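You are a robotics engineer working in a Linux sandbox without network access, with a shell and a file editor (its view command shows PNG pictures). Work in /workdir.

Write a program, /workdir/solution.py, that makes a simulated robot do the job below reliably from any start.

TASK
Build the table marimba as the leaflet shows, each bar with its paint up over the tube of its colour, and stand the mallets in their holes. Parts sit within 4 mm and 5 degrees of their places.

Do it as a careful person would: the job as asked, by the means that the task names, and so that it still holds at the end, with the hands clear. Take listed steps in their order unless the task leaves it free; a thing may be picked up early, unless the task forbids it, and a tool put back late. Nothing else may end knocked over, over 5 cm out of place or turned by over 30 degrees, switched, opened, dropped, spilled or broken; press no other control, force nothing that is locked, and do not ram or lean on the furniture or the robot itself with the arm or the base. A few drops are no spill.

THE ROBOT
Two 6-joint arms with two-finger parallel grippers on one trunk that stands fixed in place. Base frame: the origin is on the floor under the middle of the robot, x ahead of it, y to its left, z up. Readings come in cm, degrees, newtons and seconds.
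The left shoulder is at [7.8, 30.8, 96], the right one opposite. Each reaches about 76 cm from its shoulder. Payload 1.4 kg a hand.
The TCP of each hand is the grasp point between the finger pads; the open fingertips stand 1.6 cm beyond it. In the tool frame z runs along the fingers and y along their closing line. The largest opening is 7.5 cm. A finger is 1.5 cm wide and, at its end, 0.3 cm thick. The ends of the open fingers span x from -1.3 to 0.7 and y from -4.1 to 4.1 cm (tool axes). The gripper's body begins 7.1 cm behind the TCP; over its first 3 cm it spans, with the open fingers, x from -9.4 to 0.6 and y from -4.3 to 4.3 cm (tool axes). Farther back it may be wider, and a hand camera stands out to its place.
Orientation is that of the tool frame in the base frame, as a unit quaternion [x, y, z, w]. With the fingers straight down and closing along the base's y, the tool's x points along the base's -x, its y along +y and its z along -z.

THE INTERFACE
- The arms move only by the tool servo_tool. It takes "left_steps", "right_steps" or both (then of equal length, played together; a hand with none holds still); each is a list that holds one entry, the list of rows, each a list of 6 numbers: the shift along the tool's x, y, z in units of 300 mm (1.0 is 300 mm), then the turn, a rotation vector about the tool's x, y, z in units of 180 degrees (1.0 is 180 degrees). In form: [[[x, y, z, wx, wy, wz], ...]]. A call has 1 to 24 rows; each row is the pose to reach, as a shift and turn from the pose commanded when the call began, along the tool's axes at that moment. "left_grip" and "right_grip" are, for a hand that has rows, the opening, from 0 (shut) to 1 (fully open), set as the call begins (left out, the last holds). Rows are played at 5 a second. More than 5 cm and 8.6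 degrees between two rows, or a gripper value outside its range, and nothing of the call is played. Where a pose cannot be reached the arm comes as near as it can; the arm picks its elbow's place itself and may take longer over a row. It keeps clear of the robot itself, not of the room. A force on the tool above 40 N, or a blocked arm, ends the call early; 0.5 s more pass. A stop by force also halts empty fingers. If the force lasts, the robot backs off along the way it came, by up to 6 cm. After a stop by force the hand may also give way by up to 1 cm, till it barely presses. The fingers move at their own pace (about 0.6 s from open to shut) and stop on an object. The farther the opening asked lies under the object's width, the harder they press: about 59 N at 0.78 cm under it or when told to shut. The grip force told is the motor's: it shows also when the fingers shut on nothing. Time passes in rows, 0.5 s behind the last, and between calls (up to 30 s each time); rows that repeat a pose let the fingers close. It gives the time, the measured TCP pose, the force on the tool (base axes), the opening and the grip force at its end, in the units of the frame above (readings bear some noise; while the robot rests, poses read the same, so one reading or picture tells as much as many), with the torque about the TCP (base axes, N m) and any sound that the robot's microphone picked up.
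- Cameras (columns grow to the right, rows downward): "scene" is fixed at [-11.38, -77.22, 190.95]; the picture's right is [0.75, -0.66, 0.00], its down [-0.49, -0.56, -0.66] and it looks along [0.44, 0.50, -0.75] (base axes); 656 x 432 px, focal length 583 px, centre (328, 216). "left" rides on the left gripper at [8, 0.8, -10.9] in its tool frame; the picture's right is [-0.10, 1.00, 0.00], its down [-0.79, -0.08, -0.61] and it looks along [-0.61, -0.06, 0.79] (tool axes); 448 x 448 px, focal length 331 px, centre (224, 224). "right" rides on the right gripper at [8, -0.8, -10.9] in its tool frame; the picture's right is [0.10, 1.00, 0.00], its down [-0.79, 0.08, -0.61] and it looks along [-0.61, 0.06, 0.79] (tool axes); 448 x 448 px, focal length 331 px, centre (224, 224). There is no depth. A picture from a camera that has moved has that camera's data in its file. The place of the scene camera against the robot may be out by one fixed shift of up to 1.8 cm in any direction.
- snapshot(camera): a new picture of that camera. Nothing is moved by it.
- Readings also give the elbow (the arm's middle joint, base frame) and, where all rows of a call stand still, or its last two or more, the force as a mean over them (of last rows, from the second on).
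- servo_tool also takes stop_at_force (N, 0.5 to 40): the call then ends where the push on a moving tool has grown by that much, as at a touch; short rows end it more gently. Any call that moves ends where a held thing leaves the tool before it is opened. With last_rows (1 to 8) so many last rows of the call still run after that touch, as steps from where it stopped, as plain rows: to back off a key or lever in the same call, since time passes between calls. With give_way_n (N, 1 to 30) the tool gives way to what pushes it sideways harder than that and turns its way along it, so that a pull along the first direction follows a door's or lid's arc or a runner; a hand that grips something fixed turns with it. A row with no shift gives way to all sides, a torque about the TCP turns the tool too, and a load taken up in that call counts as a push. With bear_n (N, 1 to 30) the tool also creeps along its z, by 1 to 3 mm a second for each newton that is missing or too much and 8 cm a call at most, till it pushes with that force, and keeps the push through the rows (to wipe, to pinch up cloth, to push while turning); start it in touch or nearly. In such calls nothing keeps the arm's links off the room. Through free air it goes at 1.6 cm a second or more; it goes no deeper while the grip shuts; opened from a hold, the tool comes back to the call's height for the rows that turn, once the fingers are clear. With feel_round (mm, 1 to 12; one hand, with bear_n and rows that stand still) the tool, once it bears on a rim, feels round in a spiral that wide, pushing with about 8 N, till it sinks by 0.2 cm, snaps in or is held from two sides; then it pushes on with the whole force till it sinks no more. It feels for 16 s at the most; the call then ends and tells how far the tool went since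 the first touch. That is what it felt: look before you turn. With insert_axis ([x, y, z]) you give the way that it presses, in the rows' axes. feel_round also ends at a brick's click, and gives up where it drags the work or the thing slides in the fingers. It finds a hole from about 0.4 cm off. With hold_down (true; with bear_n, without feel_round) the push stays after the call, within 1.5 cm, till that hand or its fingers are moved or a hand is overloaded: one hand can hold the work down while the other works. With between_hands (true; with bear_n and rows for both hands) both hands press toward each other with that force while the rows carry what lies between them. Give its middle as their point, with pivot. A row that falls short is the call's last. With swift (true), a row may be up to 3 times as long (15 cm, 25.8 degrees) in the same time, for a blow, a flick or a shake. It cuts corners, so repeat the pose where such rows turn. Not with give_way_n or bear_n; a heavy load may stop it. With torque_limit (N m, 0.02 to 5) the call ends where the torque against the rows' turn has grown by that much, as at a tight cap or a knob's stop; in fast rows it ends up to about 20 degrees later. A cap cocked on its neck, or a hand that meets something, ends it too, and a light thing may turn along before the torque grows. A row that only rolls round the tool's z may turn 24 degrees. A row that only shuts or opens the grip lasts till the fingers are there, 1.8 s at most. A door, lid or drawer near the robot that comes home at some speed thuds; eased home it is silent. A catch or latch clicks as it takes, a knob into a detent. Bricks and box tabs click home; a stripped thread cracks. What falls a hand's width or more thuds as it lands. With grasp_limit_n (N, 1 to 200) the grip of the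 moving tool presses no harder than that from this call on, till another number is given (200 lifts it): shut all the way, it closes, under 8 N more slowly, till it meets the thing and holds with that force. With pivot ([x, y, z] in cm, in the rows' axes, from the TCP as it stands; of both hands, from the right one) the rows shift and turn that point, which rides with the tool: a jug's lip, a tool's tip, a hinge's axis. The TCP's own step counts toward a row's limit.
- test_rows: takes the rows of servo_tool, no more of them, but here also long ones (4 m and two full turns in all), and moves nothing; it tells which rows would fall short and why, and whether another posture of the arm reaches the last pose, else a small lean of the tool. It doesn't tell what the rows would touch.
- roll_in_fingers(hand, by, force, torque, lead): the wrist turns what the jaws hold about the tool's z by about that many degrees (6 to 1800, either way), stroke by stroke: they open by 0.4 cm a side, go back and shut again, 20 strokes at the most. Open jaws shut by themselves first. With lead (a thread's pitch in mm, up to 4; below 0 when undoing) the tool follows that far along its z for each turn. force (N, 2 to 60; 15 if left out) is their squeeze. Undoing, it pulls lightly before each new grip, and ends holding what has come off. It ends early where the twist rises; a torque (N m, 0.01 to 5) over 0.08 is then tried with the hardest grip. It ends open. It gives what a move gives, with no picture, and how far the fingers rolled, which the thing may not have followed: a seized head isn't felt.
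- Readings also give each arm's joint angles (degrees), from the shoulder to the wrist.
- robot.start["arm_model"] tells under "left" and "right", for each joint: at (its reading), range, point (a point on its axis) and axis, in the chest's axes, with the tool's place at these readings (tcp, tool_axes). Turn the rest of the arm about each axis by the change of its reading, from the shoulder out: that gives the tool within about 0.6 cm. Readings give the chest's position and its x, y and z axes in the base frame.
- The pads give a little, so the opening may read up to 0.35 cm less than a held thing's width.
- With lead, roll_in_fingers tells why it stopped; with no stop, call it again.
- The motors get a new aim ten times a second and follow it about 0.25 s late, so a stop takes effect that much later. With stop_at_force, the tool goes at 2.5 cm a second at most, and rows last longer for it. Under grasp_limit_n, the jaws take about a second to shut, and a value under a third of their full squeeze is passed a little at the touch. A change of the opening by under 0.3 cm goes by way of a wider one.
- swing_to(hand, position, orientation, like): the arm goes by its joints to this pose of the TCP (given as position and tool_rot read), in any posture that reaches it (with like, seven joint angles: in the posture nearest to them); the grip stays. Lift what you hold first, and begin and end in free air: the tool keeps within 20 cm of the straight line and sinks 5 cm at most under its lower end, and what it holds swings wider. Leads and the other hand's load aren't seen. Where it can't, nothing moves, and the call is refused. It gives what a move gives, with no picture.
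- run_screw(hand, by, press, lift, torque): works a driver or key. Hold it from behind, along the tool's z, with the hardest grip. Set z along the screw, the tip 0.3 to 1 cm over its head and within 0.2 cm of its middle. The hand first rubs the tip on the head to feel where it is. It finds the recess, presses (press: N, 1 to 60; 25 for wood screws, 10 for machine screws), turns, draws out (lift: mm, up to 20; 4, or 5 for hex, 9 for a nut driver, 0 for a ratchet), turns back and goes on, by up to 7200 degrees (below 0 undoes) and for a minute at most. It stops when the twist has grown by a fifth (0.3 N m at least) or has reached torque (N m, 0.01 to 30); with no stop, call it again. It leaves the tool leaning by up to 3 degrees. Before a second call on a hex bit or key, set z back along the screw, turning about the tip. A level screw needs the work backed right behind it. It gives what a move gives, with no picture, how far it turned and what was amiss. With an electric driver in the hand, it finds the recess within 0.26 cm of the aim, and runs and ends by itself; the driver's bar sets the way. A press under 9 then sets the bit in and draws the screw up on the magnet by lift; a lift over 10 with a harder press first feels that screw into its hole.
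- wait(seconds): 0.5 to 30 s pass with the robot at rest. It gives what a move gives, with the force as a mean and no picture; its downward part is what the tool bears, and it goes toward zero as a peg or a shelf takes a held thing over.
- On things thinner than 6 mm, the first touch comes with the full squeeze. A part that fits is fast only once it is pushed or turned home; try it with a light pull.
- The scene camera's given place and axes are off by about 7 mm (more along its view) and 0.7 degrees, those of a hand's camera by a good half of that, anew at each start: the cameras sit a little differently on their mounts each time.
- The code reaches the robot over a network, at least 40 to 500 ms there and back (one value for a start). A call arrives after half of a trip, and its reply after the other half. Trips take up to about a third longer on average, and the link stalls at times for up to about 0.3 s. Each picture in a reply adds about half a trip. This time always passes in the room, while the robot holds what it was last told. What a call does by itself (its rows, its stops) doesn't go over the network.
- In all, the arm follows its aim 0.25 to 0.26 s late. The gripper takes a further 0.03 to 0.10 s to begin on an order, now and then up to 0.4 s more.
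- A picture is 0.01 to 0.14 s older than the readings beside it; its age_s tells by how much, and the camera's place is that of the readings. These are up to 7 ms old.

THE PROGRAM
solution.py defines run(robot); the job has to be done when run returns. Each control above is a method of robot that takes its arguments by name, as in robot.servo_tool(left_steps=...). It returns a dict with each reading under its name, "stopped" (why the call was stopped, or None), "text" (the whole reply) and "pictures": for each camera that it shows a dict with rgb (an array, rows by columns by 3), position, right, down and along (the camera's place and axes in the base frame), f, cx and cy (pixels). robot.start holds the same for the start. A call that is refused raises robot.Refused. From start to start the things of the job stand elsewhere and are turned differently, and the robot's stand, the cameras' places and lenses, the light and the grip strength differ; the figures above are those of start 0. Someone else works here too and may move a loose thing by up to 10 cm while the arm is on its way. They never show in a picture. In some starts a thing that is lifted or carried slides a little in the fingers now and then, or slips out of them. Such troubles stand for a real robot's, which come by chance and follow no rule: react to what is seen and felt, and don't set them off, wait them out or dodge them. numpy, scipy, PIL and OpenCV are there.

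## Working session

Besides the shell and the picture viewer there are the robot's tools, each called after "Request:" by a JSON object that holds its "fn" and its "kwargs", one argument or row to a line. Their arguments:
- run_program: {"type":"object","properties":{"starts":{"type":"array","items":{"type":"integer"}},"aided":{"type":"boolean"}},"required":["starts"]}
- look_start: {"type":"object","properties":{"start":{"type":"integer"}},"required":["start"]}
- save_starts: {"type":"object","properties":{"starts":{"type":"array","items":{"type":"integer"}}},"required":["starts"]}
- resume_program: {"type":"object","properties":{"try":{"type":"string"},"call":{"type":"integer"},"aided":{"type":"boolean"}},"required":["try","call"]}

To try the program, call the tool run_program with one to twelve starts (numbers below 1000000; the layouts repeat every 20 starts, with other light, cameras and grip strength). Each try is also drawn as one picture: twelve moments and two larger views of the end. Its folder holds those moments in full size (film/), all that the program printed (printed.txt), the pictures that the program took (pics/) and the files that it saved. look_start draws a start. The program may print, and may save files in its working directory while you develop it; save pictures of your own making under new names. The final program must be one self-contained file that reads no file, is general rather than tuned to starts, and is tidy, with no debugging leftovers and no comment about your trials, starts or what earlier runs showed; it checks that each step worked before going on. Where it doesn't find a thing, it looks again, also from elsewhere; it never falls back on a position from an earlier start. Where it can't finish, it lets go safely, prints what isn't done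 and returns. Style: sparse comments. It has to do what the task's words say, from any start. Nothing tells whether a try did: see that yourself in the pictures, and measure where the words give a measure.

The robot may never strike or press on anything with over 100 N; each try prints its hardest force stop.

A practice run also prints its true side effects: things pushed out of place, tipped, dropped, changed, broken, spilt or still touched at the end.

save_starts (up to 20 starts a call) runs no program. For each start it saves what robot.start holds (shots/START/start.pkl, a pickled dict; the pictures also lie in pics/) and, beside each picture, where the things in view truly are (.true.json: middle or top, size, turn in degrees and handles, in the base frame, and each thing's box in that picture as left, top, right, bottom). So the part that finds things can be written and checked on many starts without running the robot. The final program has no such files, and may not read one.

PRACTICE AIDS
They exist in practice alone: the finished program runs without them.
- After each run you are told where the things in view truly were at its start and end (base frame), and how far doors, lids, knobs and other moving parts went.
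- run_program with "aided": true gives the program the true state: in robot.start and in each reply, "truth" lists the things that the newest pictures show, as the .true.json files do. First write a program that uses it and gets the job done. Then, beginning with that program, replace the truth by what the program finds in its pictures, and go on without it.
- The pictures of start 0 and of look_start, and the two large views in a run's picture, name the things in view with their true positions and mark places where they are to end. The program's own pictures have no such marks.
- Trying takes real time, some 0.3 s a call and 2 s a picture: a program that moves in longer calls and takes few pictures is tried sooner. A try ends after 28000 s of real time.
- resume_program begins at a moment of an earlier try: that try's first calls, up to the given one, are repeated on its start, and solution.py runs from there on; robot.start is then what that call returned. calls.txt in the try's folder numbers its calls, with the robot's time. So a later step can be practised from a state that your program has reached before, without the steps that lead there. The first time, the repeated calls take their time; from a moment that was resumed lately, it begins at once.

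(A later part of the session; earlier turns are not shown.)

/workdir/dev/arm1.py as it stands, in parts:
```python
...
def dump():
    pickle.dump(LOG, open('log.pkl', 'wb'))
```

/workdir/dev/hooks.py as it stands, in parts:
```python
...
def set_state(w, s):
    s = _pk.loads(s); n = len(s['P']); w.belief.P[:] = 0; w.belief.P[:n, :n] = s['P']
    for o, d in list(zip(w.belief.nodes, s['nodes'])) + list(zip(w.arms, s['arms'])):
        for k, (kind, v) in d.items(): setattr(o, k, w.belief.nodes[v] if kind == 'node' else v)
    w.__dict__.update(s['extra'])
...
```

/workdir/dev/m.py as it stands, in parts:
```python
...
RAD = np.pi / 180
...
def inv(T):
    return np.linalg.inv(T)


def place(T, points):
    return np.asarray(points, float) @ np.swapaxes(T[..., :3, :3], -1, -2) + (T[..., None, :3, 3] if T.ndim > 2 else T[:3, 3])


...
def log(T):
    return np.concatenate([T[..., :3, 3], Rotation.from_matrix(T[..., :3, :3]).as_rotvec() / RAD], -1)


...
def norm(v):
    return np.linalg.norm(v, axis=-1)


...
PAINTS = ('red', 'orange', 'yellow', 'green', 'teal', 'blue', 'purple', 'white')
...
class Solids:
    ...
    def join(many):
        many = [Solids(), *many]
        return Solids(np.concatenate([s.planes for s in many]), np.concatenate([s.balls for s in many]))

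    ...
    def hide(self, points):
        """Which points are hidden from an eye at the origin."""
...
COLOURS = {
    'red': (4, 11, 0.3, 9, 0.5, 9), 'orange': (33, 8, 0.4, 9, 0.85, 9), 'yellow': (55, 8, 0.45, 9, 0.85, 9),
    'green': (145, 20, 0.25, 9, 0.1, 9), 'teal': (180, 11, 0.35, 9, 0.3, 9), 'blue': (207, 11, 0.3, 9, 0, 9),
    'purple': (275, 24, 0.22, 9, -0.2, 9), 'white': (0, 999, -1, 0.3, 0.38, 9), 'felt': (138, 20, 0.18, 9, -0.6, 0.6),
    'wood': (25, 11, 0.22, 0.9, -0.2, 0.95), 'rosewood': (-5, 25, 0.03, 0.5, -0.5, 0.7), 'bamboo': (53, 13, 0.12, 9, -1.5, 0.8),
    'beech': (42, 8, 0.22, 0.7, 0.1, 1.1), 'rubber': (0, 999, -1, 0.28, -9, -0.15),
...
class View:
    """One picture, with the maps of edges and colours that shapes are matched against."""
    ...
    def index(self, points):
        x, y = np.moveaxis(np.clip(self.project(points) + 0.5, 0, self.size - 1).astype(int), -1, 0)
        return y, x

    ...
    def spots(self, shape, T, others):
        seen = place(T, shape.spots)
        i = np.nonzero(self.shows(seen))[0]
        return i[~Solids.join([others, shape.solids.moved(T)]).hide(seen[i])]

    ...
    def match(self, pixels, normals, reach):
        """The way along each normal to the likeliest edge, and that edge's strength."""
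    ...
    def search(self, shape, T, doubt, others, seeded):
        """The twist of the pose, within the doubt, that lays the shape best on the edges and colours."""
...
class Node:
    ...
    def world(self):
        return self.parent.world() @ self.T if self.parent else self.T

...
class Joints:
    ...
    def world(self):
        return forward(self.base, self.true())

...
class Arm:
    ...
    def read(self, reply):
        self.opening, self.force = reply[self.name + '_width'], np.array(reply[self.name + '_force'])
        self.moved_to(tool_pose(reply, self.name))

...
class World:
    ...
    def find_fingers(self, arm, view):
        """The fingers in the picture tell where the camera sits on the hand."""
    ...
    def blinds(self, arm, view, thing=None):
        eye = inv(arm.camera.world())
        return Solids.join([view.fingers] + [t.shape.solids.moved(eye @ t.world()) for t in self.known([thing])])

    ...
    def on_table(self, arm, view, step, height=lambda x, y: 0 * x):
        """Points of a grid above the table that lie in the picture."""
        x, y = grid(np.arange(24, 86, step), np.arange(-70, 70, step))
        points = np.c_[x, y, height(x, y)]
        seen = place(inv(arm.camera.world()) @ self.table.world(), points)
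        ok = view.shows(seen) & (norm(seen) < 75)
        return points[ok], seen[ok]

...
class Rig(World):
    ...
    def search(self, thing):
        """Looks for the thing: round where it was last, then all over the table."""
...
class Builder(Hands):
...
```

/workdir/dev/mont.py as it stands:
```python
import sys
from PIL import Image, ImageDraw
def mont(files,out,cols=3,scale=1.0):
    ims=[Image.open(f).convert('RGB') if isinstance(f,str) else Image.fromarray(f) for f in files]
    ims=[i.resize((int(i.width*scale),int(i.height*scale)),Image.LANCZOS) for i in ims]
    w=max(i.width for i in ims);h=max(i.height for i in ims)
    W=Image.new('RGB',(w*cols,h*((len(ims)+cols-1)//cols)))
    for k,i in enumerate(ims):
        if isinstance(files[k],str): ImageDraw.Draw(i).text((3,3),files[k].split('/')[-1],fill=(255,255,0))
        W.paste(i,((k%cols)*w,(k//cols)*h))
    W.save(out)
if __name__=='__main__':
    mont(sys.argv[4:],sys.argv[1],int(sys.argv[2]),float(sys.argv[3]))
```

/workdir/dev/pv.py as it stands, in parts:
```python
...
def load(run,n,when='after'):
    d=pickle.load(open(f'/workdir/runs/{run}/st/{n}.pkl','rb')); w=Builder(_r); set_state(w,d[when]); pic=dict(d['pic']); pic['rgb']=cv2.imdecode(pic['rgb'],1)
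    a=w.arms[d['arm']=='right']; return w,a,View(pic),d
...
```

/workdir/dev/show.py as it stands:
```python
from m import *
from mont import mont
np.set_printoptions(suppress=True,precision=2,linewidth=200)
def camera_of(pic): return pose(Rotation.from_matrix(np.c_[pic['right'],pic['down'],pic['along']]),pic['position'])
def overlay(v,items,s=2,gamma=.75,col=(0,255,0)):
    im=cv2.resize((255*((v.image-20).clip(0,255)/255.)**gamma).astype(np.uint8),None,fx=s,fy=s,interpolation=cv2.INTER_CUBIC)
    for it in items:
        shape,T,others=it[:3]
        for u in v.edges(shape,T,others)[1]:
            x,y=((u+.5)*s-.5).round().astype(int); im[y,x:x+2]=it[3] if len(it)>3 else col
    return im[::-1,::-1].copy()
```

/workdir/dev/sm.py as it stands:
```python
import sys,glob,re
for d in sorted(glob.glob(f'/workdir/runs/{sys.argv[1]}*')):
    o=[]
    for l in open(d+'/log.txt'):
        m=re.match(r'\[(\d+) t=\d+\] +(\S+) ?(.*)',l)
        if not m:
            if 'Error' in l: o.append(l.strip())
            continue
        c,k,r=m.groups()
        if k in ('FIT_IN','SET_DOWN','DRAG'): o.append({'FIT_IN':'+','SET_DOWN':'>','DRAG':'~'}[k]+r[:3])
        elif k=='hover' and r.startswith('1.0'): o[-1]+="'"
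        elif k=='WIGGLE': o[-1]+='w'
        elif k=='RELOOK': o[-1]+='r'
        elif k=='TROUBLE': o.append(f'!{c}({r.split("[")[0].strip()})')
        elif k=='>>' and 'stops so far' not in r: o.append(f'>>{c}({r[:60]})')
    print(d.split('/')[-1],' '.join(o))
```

```bash
cd /workdir/dev; sed -i "s/        elif k=='TROUBLE'/        elif k=='DROP': o[-1]+='D'\n        elif k=='GIVEUP': o.append('GIVEUP'+r.split(']')[0])\n        elif k=='TROUBLE' and 'on purpose' in r: pass\n        elif k=='TROUBLE'/" sm.py; python sm.py 023
```

```text
023_start11 +redD +red' +greD >>88(heard: thud) >gre +gre'w +oraD >>157(heard: thud) >ora +ora' !213(the orange tube is not in sight) +yelD +yel'w +whiD >>289(heard: thud) +pur !331(the purple tube is not in sight) +purD >pur !394(the purple tube is not in sight) >pur !408(the purple tube is not in sight) >pur !422(the purple tube is not in sight) >pur !436(the purple tube is not in sight) >pur !450(the purple tube is not in sight) >pur !464(the purple tube is not in sight) >pur !478(the purple tube is not in sight) GIVEUP['white tube', 'purple tube' +teaD +tea' +whi'w'w'w'w'w'w'w'w !663(the white tube does not go in) +whi'w +bluD >>718(heard: thud) !738(no way to mount the blue tube) !746(no way to mount the blue tube) !754(no way to mount the blue tube) !762(no way to mount the blue tube) !770(no way to mount the blue tube) !778(no way to mount the blue tube) !786(no way to mount the blue tube) !794(no way to mount the blue tube) !802(no way to mount the blue tube) GIVEUP['blue tube'
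023_start12 +oraD +ora' +greD >>79(heard: thud) !155(the green tube is nowhere to be seen) !227(the green tube is nowhere to be seen) GIVEUP['green tube' +yelD >>241(heard: thud) !316(the yellow tube is nowhere to be seen) !388(the yellow tube is nowhere to be seen) GIVEUP['yellow tube' +redD >red +red' +whiD >>472(heard: thud) >whi +whi' +purD +teaD +bluD >blu >>636(stopped in row 1 (right hand): the force on the tool passed ) >blu +blu'w' >>699(stopped in row 11 (left hand): the arm was blocked; the comm) !699(an arm was stopped on its way) +blu'w' >>750(stopped in row 11 (left hand): the arm was blocked; the comm) !750(an arm was stopped on its way) +blu !769(the blue tube is not in sight) +blu !783(the blue tube is not in sight) +blu'rrr !815(the blue tube is not in sight) +blu !834(the blue tube is not in sight) +blur'rrw !871(no way to mount the teal tube) !945(the teal tube is nowhere to be seen) !1017(the teal tube is nowhere to be seen) GIVEUP['purple tube', 'teal tube' !1017(no way to mount the purple tube) !1024(no way to mount the purple tube) !1032(no way to mount the purple tube) !1040(no way to mount the purple tube) !1048(no way to mount the purple tube) !1056(no way to mount the purple tube) !1064(no way to mount the purple tube) !1072(no way to mount the purple tube) !1080(no way to mount the purple tube) !1088(no way to mount the purple tube) GIVEUP['purple tube'
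023_start14 +redD >>42(heard: thud) >red +red' +greD >>106(heard: thud) +gre !152(the green tube is not in sight) +gre !195(the green tube is not in sight) +gre !201(the green tube is not in sight) +gre !207(the green tube is not in sight) +gre !213(the green tube is not in sight) +gre !219(the green tube is not in sight) +gre !225(the green tube is not in sight) +gre !231(the green tube is not in sight) +gre !237(the green tube is not in sight) GIVEUP['green tube' +yelD >>250(heard: thud) +yel' +oraD >ora !310(the orange tube is not in sight) >ora +ora' +whiD >whi +whi' +pur !439(the purple tube has moved) +purD +pur' +teaD !579(the teal tube is nowhere to be seen) !651(the teal tube is nowhere to be seen) GIVEUP['teal tube' +bluD >>663(heard: thud) +blurrr !690(the blue tube is not in sight) !771(the blue tube is nowhere to be seen) >>772(heard: thud, thud, thud) >>772(stopped in row 13 (left hand): the held thing left the tool;) !772(an arm was stopped on its way) !846(the blue tube is nowhere to be seen) GIVEUP['blue tube'
023_start15 +redD >>43(heard: thud) >red +red' +oraD >ora >>130(stopped in row 7 (right hand): the held thing left the tool;) !130(an arm was stopped on its way) >ora +ora' +greD >>197(heard: thud) !274(the green tube is nowhere to be seen) !342(the green tube is nowhere to be seen) GIVEUP['green tube' +yel >>354(heard: thud) >>354(stopped in row 12 (right hand): the held thing left the tool) !354(an arm was stopped on its way) !366(no way to mount the yellow tube) !371(no way to mount the yellow tube) !376(no way to mount the yellow tube) !381(no way to mount the yellow tube) !386(no way to mount the yellow tube) !391(no way to mount the yellow tube) !396(no way to mount the yellow tube) !401(no way to mount the yellow tube) !406(no way to mount the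 yellow tube) GIVEUP['yellow tube' +whiD >>418(heard: thud) +whi' +blu >>463(stopped in row 7 (right hand): the held thing left the tool;) !463(an arm was stopped on its way) +blu' !498(the blue tube is not in sight) +purD +pur' +teaD >>560(heard: thud) >tea !583(the right arm cannot reach that far) >tea +tea'w
023_start17 +red'w +ora' +gre'w +yel'w +whi' +tea' +pur'w +blu'w +rai'w +rai' +yelD >>309(heard: thud) +yel' >pur ~red +red' ~gre +grer' >teaD >tea ~whi >whiD ~blu >bluD >blu ~ora >ora +oraD >>606(heard: thud) ~ora +ora' +whi' +blu' +tea' >pur +pur' +malD >>790(heard: thud, thud) +mal'w'w +mal !902(the mallet is not in sight) !980(the mallet is nowhere to be seen) !1055(the mallet is nowhere to be seen) GIVEUP[
023_start18 +red' +ora' +gre >>76(heard: thud) >>76(stopped in row 13 (left hand): the held thing left the tool;) !76(an arm was stopped on its way) !152(the green tube is nowhere to be seen) !223(the green tube is nowhere to be seen) GIVEUP[
023_start19 +red' +ora' +gre'w +yel' +whi'w +pur !148(the purple tube has moved) +pur'w +tea' +blu'r +rai'w +rai' >yelD >>314(heard: thud) +yel' >pur ~red +redD +red' >whi ~blu ~blu >blu ~ora >oraD >>506(heard: thud) >ora +ora' ~gre ~gre ~gre !589(no way to mount the green bar) !593(no way to mount the green bar) !597(no way to mount the green bar) !601(no way to mount the green bar) !605(no way to mount the green bar) !609(no way to mount the green bar) !613(no way to mount the green bar) !617(no way to mount the green bar) !621(no way to mount the green bar) !625(no way to mount the green bar) GIVEUP[
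023_start20 +ora'w +gre' +red' +yel'w +whi' +pur' +tea'w +blu'w +rai'w +rai' +yelD >>314(heard: thud) +yel' >purD >>358(heard: thud) ~red +redD >whiD >whi ~blu >bluD >blu ~ora >oraD >>567(heard: thud) ~gre +greD >>604(heard: thud) >gre +gre' !657(no way to mount the red bar) !666(no way to mount the red bar) !674(no way to mount the red bar) !682(no way to mount the red bar) !690(no way to mount the red bar) !698(no way to mount the red bar) !706(no way to mount the red bar) !740(no way to mount the red bar) !748(no way to mount the red bar) !756(no way to mount the red bar) GIVEUP['purple bar', 'red bar', 'white bar', 'blue bar', 'orange bar' !756(no way to mount the red bar) !764(no way to mount the red bar) !772(no way to mount the red bar) !780(no way to mount the red bar) !788(no way to mount the red bar) !796(no way to mount the red bar) !804(no way to mount the red bar) !812(no way to mount the red bar) !820(no way to mount the red bar) !828(no way to mount the red bar) GIVEUP['purple bar', 'red bar', 'white bar', 'blue bar' !828(no way to mount the red bar) !836(no way to mount the red bar) !844(no way to mount the red bar) !852(no way to mount the red bar) !860(no way to mount the red bar) !868(no way to mount the red bar) !876(no way to mount the red bar) !884(no way to mount the red bar) !892(no way to mount the red bar) !900(no way to mount the red bar) GIVEUP['purple bar', 'red bar', 'white bar' !900(no way to mount the red bar) !908(no way to mount the red bar) !916(no way to mount the red bar) !924(no way to mount the red bar) !932(no way to mount the red bar) !940(no way to mount the red bar) !948(no way to mount the red bar) !956(no way to mount the red bar) !964(no way to mount the red bar) !972(no way to mount the red bar) GIVEUP['purple bar', 'red bar'
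023_start8 +oraD +ora' +greD !156(the green tube is nowhere to be seen) +gre' +redD >>233(heard: thud) +red'w +yelD !291(no way to mount the yellow tube) !299(no way to mount the yellow tube) !307(no way to mount the yellow tube) !315(no way to mount the yellow tube) !323(no way to mount the yellow tube) !331(no way to mount the yellow tube) !339(no way to mount the yellow tube) !347(no way to mount the yellow tube) !355(no way to mount the yellow tube) GIVEUP['yellow tube' +teaD >>367(heard: thud) +whiD +whi !408(the white tube is not in sight) +whi !420(the white tube is not in sight) +whi !432(the white tube is not in sight) +whi !444(the white tube is not in sight) +whi !456(the white tube is not in sight) +whi !468(the white tube is not in sight) +whi !480(the white tube is not in sight) +whi !492(the white tube is not in sight) GIVEUP['teal tube', 'white tube' +bluD +blu' +purD >>551(heard: thud) +pur' !581(no way to mount the teal tube) !590(no way to mount the teal tube) !599(no way to mount the teal tube) !609(no way to mount the teal tube) !619(no way to mount the teal tube) !629(no way to mount the teal tube) !639(no way to mount the teal tube) !649(no way to mount the teal tube) !659(no way to mount the teal tube) !669(no way to mount the teal tube) GIVEUP['teal tube'
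023_start9 +redD +red' +greD >gre !101(the green tube is not in sight) >gre !115(the green tube is not in sight) >gre !129(the green tube is not in sight) >gre !143(the green tube is not in sight) >gre !155(the green tube is not in sight) >gre !169(the green tube is not in sight) >gre !183(the green tube is not in sight) >gre !195(the green tube is not in sight) >gre !207(the green tube is not in sight) GIVEUP['green tube' +yelD >>220(heard: thud) >yel +yel'w' >>285(stopped in row 12 (right hand): the arm was blocked; the com) !285(an arm was stopped on its way) +yel'w +oraD >>342(heard: thud) +ora' !371(the frame is not in sight) +ora' !415(the orange tube is not in sight) +whiD +whi'w +purD >>483(heard: thud, thud) !558(the purple tube is nowhere to be seen) !630(the purple tube is nowhere to be seen) GIVEUP['purple tube' +teaD +tea' +bluD >>691(heard: thud) >blu +blu'
```

```bash
cd /workdir/dev; cat > dr.py <<'E'
import sys,glob,re,ast
for d in sorted(glob.glob(f'/workdir/runs/{sys.argv[1]}*')):
    L=open(d+'/log.txt').read().split('\n'); print('==',d.split('/')[-1])
    gave=' '.join(l for l in L if 'GIVEUP' in l)
    for i,l in enumerate(L):
        m=re.match(r'\[(\d+) t=\d+\] DROP (.*?) (\d+) (\d+) \[(.*)\]',l)
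        if m:
            p=[float(x) for x in m.group(5).split()]
            tr=next(x for x in L[i:] if 'TRUTH' in x); tr=ast.literal_eval(tr[tr.index('TRUTH')+6:])
            pic=next((re.search(r'PIC (\d+)',x).group(1) for x in L[i:] if ' PIC ' in x),'')
            print(f"  {m.group(1):>4} p{pic:<3} {m.group(2):12} {m.group(3):>2}/{m.group(4):2} at ({p[0]:.0f},{p[1]:.0f}) h{p[2]-74.3:.0f} ->",' '.join(f"({t['centre'][0]:.0f},{t['centre'][1]:.0f},{t['centre'][2]-74.3:.1f}) tilt{t['tilt']}" for t in tr),'FAIL' if m.group(2) in gave else '')
E
python dr.py 023
```

```text
== 023_start11
    42 p18  red tube      4/17 at (45,37) h14 -> (46,41,1.9) tilt88 
    87 p34  green tube   11/22 at (56,31) h16 -> (53,31,2.8) tilt81 
   156 p59  orange tube   3/14 at (46,25) h12 -> (49,30,2.6) tilt70 
   241 p90  yellow tube  15/21 at (64,-9) h15 -> (63,-10,12.6) tilt0 
   288 p107 white tube    6/16 at (43,-32) h16 ->  FAIL
   347 p130 purple tube  18/20 at (61,-12) h15 -> (62,-13,10.7) tilt56 FAIL
   489 p190 teal tube    11/16 at (57,-13) h16 -> (58,-14,12.0) tilt43 
   717 p283 blue tube    10/21 at (53,21) h16 -> (57,15,1.8) tilt80 FAIL
== 023_start12
    30 p15  orange tube  12/14 at (63,10) h14 -> (63,9,13.0) tilt0 
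    78 p32  green tube   13/23 at (60,25) h16 -> (68,32,2.9) tilt180 FAIL
   240 p102 yellow tube   9/21 at (57,-28) h15 -> (52,-27,1.8) tilt86 FAIL
   399 p172 red tube     15/16 at (65,11) h14 -> (63,13,11.4) tilt75 
   471 p198 white tube    8/15 at (49,-28) h18 ->  
   538 p222 purple tube  15/20 at (61,-24) h17 ->  FAIL
   560 p229 teal tube    11/13 at (62,-9) h13 -> (63,-11,10.9) tilt73 FAIL
   600 p243 blue tube    24/28 at (62,-8) h17 -> (64,-5,10.7) tilt61 
== 023_start14
    41 p18  red tube      6/17 at (49,34) h16 -> (48,36,2.6) tilt73 
   105 p42  green tube   10/22 at (57,34) h15 -> (57,34,4.1) tilt0 FAIL
   249 p96  yellow tube   5/21 at (48,-36) h14 -> (49,-36,4.3) tilt0 
   295 p112 orange tube   9/14 at (58,16) h15 -> (62,17,11.6) tilt54 
   378 p143 white tube   14/16 at (62,-16) h15 ->  
   454 p172 purple tube  18/21 at (62,-15) h15 ->  
   503 p190 teal tube    14/15 at (63,-3) h12 -> (71,5,1.7) tilt83 FAIL
   662 p260 blue tube     9/22 at (53,26) h16 -> (54,27,2.2) tilt63 FAIL
== 023_start15
    42 p21  red tube     10/16 at (57,28) h18 -> (74,29,2.9) tilt85 
   105 p44  orange tube  11/13 at (62,14) h14 -> (64,7,11.1) tilt90 
   196 p78  green tube    4/23 at (46,49) h14 -> (65,51,1.8) tilt85 FAIL
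   417 p170 white tube    9/19 at (50,-31) h20 ->  
   514 p204 purple tube  17/23 at (65,-22) h18 ->  
   559 p220 teal tube     7/16 at (53,-20) h15 -> (62,-34,2.5) tilt104 
== 023_start17
   308 p134 yellow bar    9/23 at (51,35) h21 -> (50,34,0.6) tilt0 
   449 p186 teal bar     17/33 at (44,-29) h7 -> (42,-30,0.6) tilt0 
   500 p204 white bar     6/15 at (54,-35) h4 ->  
   528 p212 blue bar     11/21 at (55,-35) h6 -> (53,-33,1.7) tilt9 
   605 p238 orange bar    8/29 at (47,8) h24 -> (49,9,0.6) tilt0 
   789 p307 mallet        7/31 at (33,-0) h22 -> (33,0,-73.1) tilt88 FAIL
== 023_start18
== 023_start19
   313 p135 yellow bar    6/14 at (48,32) h17 -> (49,32,0.6) tilt0 
   390 p162 red bar      14/17 at (59,19) h19 -> (59,18,13.7) tilt0 
   505 p203 orange bar   18/26 at (42,-11) h24 -> (43,-11,0.6) tilt0 
== 023_start20
   313 p138 yellow bar    3/26 at (47,34) h10 -> (47,35,0.6) tilt0 
   357 p152 purple bar   33/38 at (46,28) h14 ->  FAIL
   385 p160 red bar      17/19 at (65,14) h18 -> (65,12,14.8) tilt138 FAIL
   467 p193 white bar    11/28 at (50,-31) h8 ->  FAIL
   518 p211 blue bar      3/15 at (60,-44) h4 -> (60,-43,0.6) tilt0 FAIL
   566 p227 orange bar   24/40 at (49,-18) h28 -> (45,-14,0.6) tilt180 FAIL
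   603 p240 green bar     7/18 at (68,32) h19 -> (68,32,0.6) tilt0 
== 023_start8
    31 p15  orange tube  12/15 at (57,27) h16 -> (57,26,13.0) tilt0 
    80 p33  green tube   10/24 at (51,51) h15 -> (52,51,4.1) tilt0 
   232 p95  red tube     10/17 at (52,42) h16 -> (53,41,5.1) tilt0 
   278 p111 yellow tube  16/21 at (56,10) h15 -> (54,13,10.9) tilt84 FAIL
   366 p143 teal tube     9/17 at (46,-4) h15 -> (49,-4,2.4) tilt65 FAIL
   391 p151 white tube   14/15 at (58,-2) h14 ->  FAIL
   504 p196 blue tube    14/22 at (55,25) h17 -> (53,26,11.1) tilt31 
   550 p212 purple tube   6/19 at (44,-27) h16 ->  
== 023_start9
    30 p15  red tube     13/17 at (62,21) h17 -> (62,23,4.0) tilt2 
    82 p33  green tube   20/22 at (64,5) h13 -> (64,9,11.1) tilt99 FAIL
   219 p89  yellow tube   3/22 at (45,-38) h11 -> (53,-40,2.6) tilt104 
   341 p134 orange tube   7/14 at (53,20) h15 -> (54,24,2.3) tilt77 
   431 p165 white tube   15/16 at (63,-15) h14 ->  
   482 p184 purple tube   9/21 at (56,-41) h16 ->  FAIL
   643 p254 teal tube    13/15 at (63,-5) h13 -> (63,-5,12.1) tilt0 
   690 p270 blue tube     5/23 at (40,32) h15 -> (36,33,1.8) tilt80 
```

```bash
cd /workdir/dev; cat q6.py; grep -A14 "TROUBLE an arm" ../runs/023_start18/log.txt | grep PIC | head -4 | sed 's/corr[^]]*]//' | grep -oE "PIC [0-9]+|[?+-]+green tube[^|]*" | tr '\n' ' '; echo; python pv.py 023_start18 32 33 34 023_start15 78 79 80 023_start12 102 32 -s
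```

```text
exec(open('/workdir/dev/pv.py').read().split("if __name__")[0])
ims=[]
for n in (50,51,52):
    w,a,v,d=load('020_start13',n,'before'); t=w.tubes[3]; t.fallen=True
    t0=time.time(); seen=w.digest(a,v,[t]); print(n,f'{time.time()-t0:.1f}s',t in seen,t.world()[:3,3],t.world()[:3,2],place(t.world(),[0,0,2.93])); print(fits_text(w,v,seen))
    eye=inv(a.camera.world())
    ims.append(overlay(v,[(t.shape,eye@t.world(),w.blinds(a,v,t),(255,0,0))],1))
mont(ims,'/workdir/tmp/a.png',3,1)
PIC 33 PIC 34 ?-green tube 32 e0.78 c-1.0/-1.0/6 s0 PIC 35 ?-green tube 48 e0.87 c-1.0/-1.0/17 s0  ?-green tube 47 e0.97 c-1.0/-1.0/14 s0 PIC 36 ?-green tube 32 e0.96 c-0.6/-1.0/10 s0 
```

View /workdir/tmp/a.png

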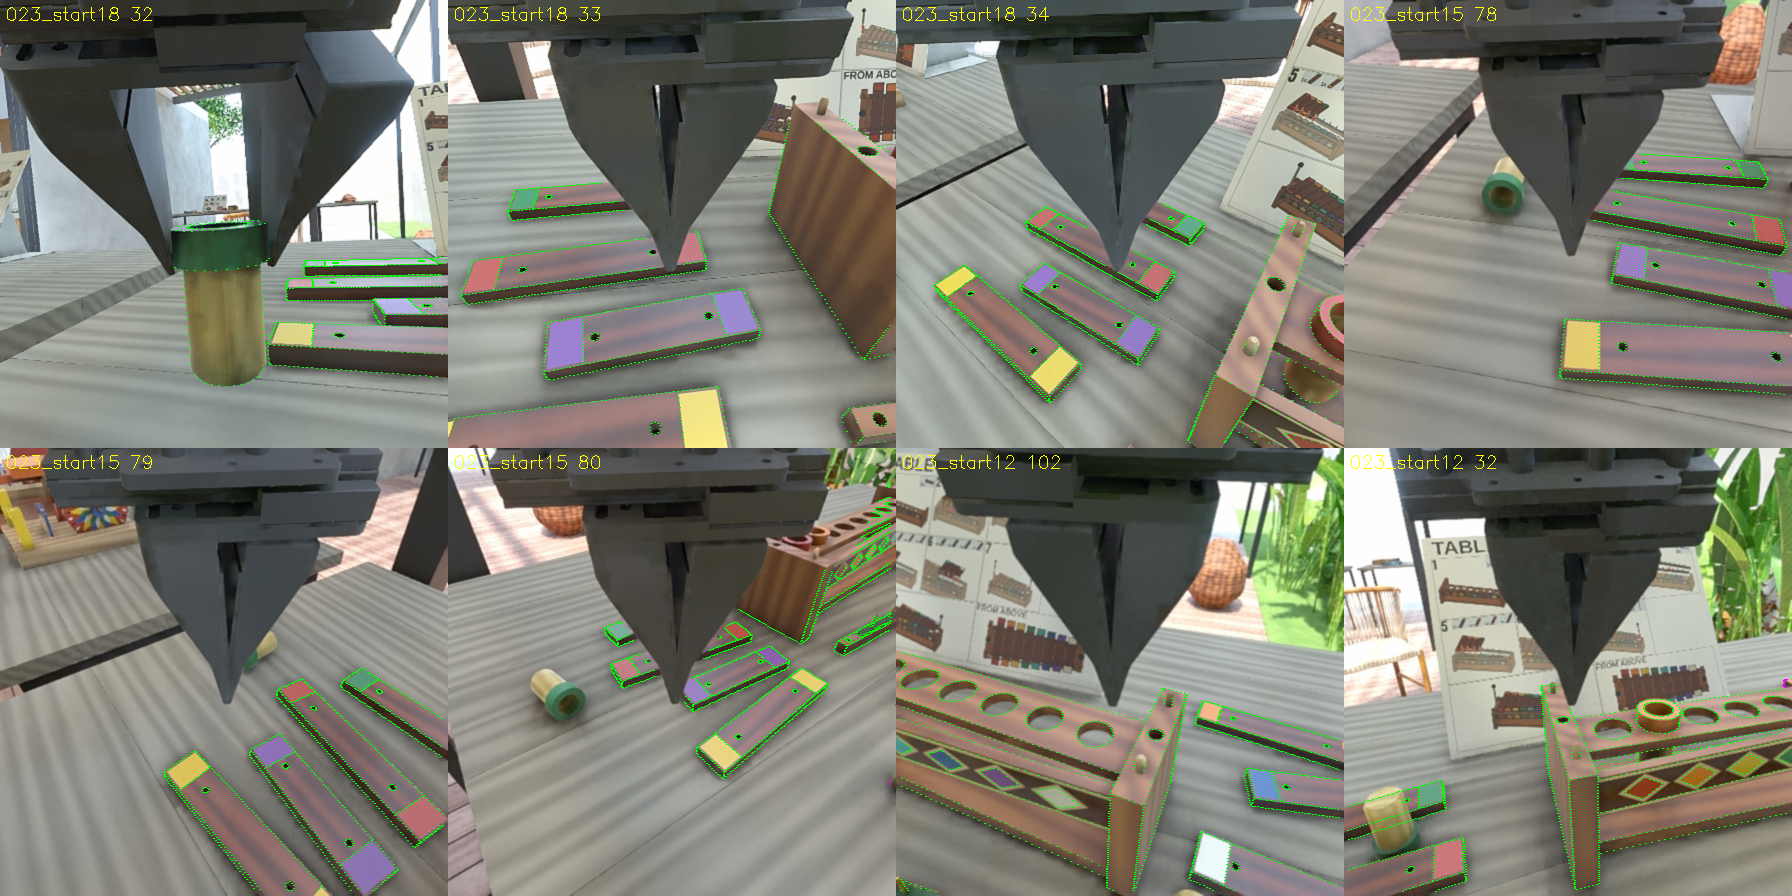

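```bash
cd /workdir/dev; cat > cs.py <<'E'
exec(open('/workdir/dev/pv.py').read().split("if __name__")[0])
import os
out=[]
w=Builder(_r)
for run in sorted(glob.glob('/workdir/runs/02[013]_*')):
    N=len(os.listdir(run+'/st'))
    for n in list(range(2,min(N,110),2))+list(range(110,N,9)):
        d=pickle.load(open(f'{run}/st/{n}.pkl','rb')); set_state(w,d['after']); pic=dict(d['pic']); pic['rgb']=cv2.imdecode(pic['rgb'],1)
        a=w.arms[d['arm']=='right']; v=View(pic); a.fingers_seen=99; w.find_fingers(a,v); tint=w.tints[a.name]
        eye=inv(a.camera.world()); L=np.log(v.image)-tint
        for i in d['seen']:
            t=(w.things+w.rail_ends)[i]
            if t.match<0.75 or not t.found: continue
            T=eye@t.world(); s=v.spots(t.shape,T,w.blinds(a,v,t))
            if not len(s): continue
            c=L[v.index(place(T,t.shape.spots[s]))]
            for k,x in zip(s,c): out.append((run[-11:],t.kind,t.number,t.shape.colours[k],k,norm(T[:3,3]),*x))
        p,seen=w.on_table(a,v,5); seen=seen[(p[:,0]>36)&(p[:,0]<76)&(abs(p[:,1])<48)]
        if len(seen):
            seen=seen[~w.blinds(a,v).hide(seen)]
            for x in L[v.index(seen)][::3]: out.append((run[-11:],'table',0,'table',0,30,*x))
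pickle.dump(out,open('/workdir/tmp/cs.pkl','wb')); print(len(out))
E
time python cs.py; cat > cs2.py <<'E'
import pickle,numpy as np
exec(open('/workdir/dev/m.py').read())
o=pickle.load(open('/workdir/tmp/cs.pkl','rb'))
kind=np.array([x[1] for x in o]); col=np.array([x[3] for x in o]); k=np.array([x[4] for x in o]); C=np.array([x[6:] for x in o]); run=np.array([x[0] for x in o])
r,g,b=C.T; u,v=r-(g+b)/2,(g-b)*.866; hue=np.arctan2(v,u)/RAD; sat=np.hypot(u,v); val=C.max(1); glow=sat+val
def row(name,m,c):
    h0=COLOURS.get(c,(0,))[0]; h=(hue[m]-h0+180)%360-180+h0
    f=lambda x,p:' '.join(f'{y:.{p}f}' for y in np.percentile(x,[4,15,50,85,96]))
    ok=''
    if c in COLOURS:
        mean,sp,s0,s1,l0,l1=COLOURS[c]; ok=((abs(h-h0)<1.25*sp)&(sat[m]>s0)&(sat[m]<s1)&(glow[m]>l0)&(glow[m]<l1)).mean().round(2)
    print(f'{name:16}{m.sum():6} ok {ok:5} hue {f(h,0):24} sat {f(sat[m],2)} val {f(val[m],1)} glow {f(glow[m],1)}')
if __name__=='__main__':
  for c in PAINTS:
    row(c+' top',(kind=='tube')&(col==c)&(k<10),c); row(c+' side',(kind=='tube')&(col==c)&(k>=10),c); row(c+' bar',(kind=='bar')&(col==c),c)
  row('bamboo body',(col=='bamboo')&(k<32),'bamboo'); row('bamboo bore',(col=='bamboo')&(k==35),'bamboo')
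  for c in ('felt','wood','rosewood','beech','rubber','table'): row(c,col==c,c)
E
python cs2.py
```

```text
108483
red top           4104 ok  0.67 hue -39 -8 3 15 25           sat 0.07 0.21 0.50 0.72 0.87 val -0.2 0.1 0.4 0.5 0.6 glow 0.0 0.4 0.9 1.1 1.3
red side          1562 ok  0.37 hue 5 12 17 22 29            sat 0.25 0.47 0.80 1.00 1.08 val -0.7 -0.4 -0.2 0.1 0.4 glow -0.1 0.3 0.6 0.9 1.1
red bar           1935 ok   0.8 hue -10 -4 1 6 10            sat 0.18 0.28 0.53 0.70 0.78 val 0.2 0.3 0.4 0.5 0.6 glow 0.6 0.7 0.9 1.1 1.2
orange top        3917 ok  0.73 hue -3 22 28 33 38           sat 0.07 0.29 0.58 0.78 0.90 val 0.1 0.4 0.6 0.7 0.8 glow 0.4 0.7 1.2 1.4 1.5
orange side       1672 ok  0.58 hue 24 29 35 38 40           sat 0.39 0.61 0.95 1.16 1.25 val -0.6 -0.3 -0.0 0.2 0.4 glow 0.1 0.5 0.9 1.2 1.4
orange bar        2114 ok  0.67 hue 17 21 28 32 35           sat 0.19 0.28 0.56 0.71 0.83 val 0.3 0.5 0.6 0.7 0.8 glow 0.7 0.9 1.2 1.4 1.5
yellow top        2605 ok  0.62 hue 47 50 53 58 73           sat 0.09 0.24 0.62 0.85 0.98 val -0.5 0.0 0.6 0.7 0.8 glow -0.1 0.4 1.2 1.5 1.6
yellow side       1234 ok  0.48 hue 43 48 53 57 65           sat 0.26 0.47 0.91 1.16 1.29 val -1.0 -0.5 -0.1 0.2 0.5 glow -0.6 0.2 0.8 1.2 1.4
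yellow bar        1683 ok  0.89 hue 48 50 52 54 56           sat 0.35 0.50 0.69 0.87 0.99 val 0.4 0.5 0.6 0.7 0.7 glow 0.8 1.1 1.3 1.5 1.7
green top         3719 ok  0.68 hue 86 126 147 158 174       sat 0.09 0.19 0.35 0.43 0.49 val -0.4 -0.0 0.2 0.4 0.5 glow -0.1 0.3 0.5 0.7 0.8
green side        1709 ok   0.1 hue 41 59 106 129 146        sat 0.16 0.27 0.40 0.48 0.54 val -0.9 -0.7 -0.5 -0.1 0.1 glow -0.5 -0.3 -0.0 0.2 0.4
green bar         2014 ok  0.58 hue 116 137 151 160 167      sat 0.10 0.14 0.29 0.46 0.53 val 0.0 0.1 0.3 0.4 0.5 glow 0.3 0.4 0.6 0.7 0.8
teal top          2038 ok  0.69 hue 119 175 182 184 188      sat 0.13 0.23 0.57 0.78 0.88 val -0.2 0.1 0.4 0.6 0.7 glow 0.1 0.4 1.0 1.3 1.5
teal side         1013 ok  0.47 hue 80 143 171 180 183       sat 0.13 0.24 0.53 0.79 0.93 val -0.9 -0.5 -0.2 0.1 0.3 glow -0.6 -0.2 0.4 0.8 1.1
teal bar          1503 ok  0.91 hue 177 180 182 184 185      sat 0.26 0.43 0.69 0.81 0.93 val 0.2 0.3 0.5 0.6 0.7 glow 0.6 0.9 1.1 1.3 1.5
blue top          1755 ok  0.74 hue 77 167 211 214 219       sat 0.05 0.18 0.53 0.67 0.73 val -0.6 -0.1 0.3 0.5 0.5 glow -0.4 0.2 0.8 1.1 1.2
blue side          865 ok  0.29 hue 69 183 210 229 337       sat 0.04 0.11 0.30 0.52 0.69 val -1.2 -0.8 -0.4 0.0 0.2 glow -1.1 -0.6 -0.1 0.4 0.7
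blue bar          1986 ok  0.69 hue 206 209 212 216 220      sat 0.13 0.21 0.43 0.62 0.69 val 0.0 0.2 0.4 0.5 0.6 glow 0.4 0.6 0.8 1.0 1.1
purple top        2119 ok   0.7 hue 235 251 264 273 367      sat 0.10 0.17 0.32 0.41 0.46 val -0.2 -0.0 0.2 0.4 0.5 glow -0.1 0.2 0.5 0.8 0.9
purple side        963 ok  0.34 hue 259 271 292 340 396      sat 0.07 0.15 0.28 0.38 0.45 val -0.9 -0.7 -0.4 -0.1 0.3 glow -0.8 -0.5 -0.1 0.2 0.6
purple bar        1931 ok  0.85 hue 252 260 267 274 296      sat 0.14 0.23 0.37 0.46 0.50 val 0.0 0.3 0.4 0.5 0.6 glow 0.3 0.6 0.8 0.9 0.9
white top         2556 ok  0.82 hue -161 54 80 134 166       sat 0.03 0.04 0.06 0.10 0.13 val 0.1 0.3 0.5 0.7 0.8 glow 0.1 0.4 0.6 0.8 0.9
white side        1168 ok  0.17 hue 9 37 55 81 111           sat 0.05 0.08 0.16 0.28 0.35 val -0.5 -0.3 -0.0 0.3 0.6 glow -0.3 -0.1 0.2 0.4 0.6
white bar         1827 ok  0.98 hue 40 54 74 114 145         sat 0.03 0.04 0.06 0.08 0.11 val 0.4 0.6 0.7 0.8 0.8 glow 0.5 0.6 0.7 0.8 0.9
bamboo body       8865 ok  0.85 hue 31 40 48 54 59           sat 0.16 0.24 0.44 0.60 0.70 val -0.8 -0.6 -0.2 0.1 0.3 glow -0.4 -0.2 0.2 0.5 0.7
bamboo bore       2320 ok  0.22 hue -72 17 50 139 205        sat 0.10 0.21 0.53 1.01 1.21 val -1.4 -1.0 -0.6 -0.3 0.0 glow -1.1 -0.7 -0.1 0.7 1.0
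felt              4126 ok  0.88 hue 60 124 139 146 150       sat 0.22 0.29 0.34 0.37 0.43 val -0.5 -0.3 -0.2 -0.1 0.0 glow -0.2 -0.0 0.2 0.3 0.4
wood              8428 ok  0.87 hue 14 19 25 33 38           sat 0.15 0.27 0.41 0.58 0.68 val -0.3 -0.1 0.2 0.3 0.4 glow 0.1 0.3 0.6 0.7 0.8
rosewood         15777 ok  0.71 hue -111 -47 0 17 35         sat 0.02 0.04 0.14 0.28 0.39 val -0.2 -0.0 0.1 0.3 0.5 glow -0.0 0.1 0.3 0.5 0.6
beech             2976 ok   0.8 hue 36 38 41 44 53           sat 0.16 0.24 0.33 0.40 0.46 val -0.6 -0.2 0.2 0.4 0.5 glow -0.3 0.1 0.5 0.8 0.8
rubber            2114 ok  0.97 hue -172 -159 40 113 169     sat 0.01 0.03 0.06 0.11 0.19 val -1.3 -0.9 -0.6 -0.4 -0.3 glow -1.2 -0.9 -0.6 -0.3 -0.2
table             6552 ok       hue 34 47 56 72 103          sat 0.05 0.07 0.10 0.15 0.23 val -0.5 -0.2 0.1 0.2 0.3 glow -0.3 -0.1 0.2 0.3 0.4
real	0m30.703s
user	0m26.805s
sys	0m1.898s
```

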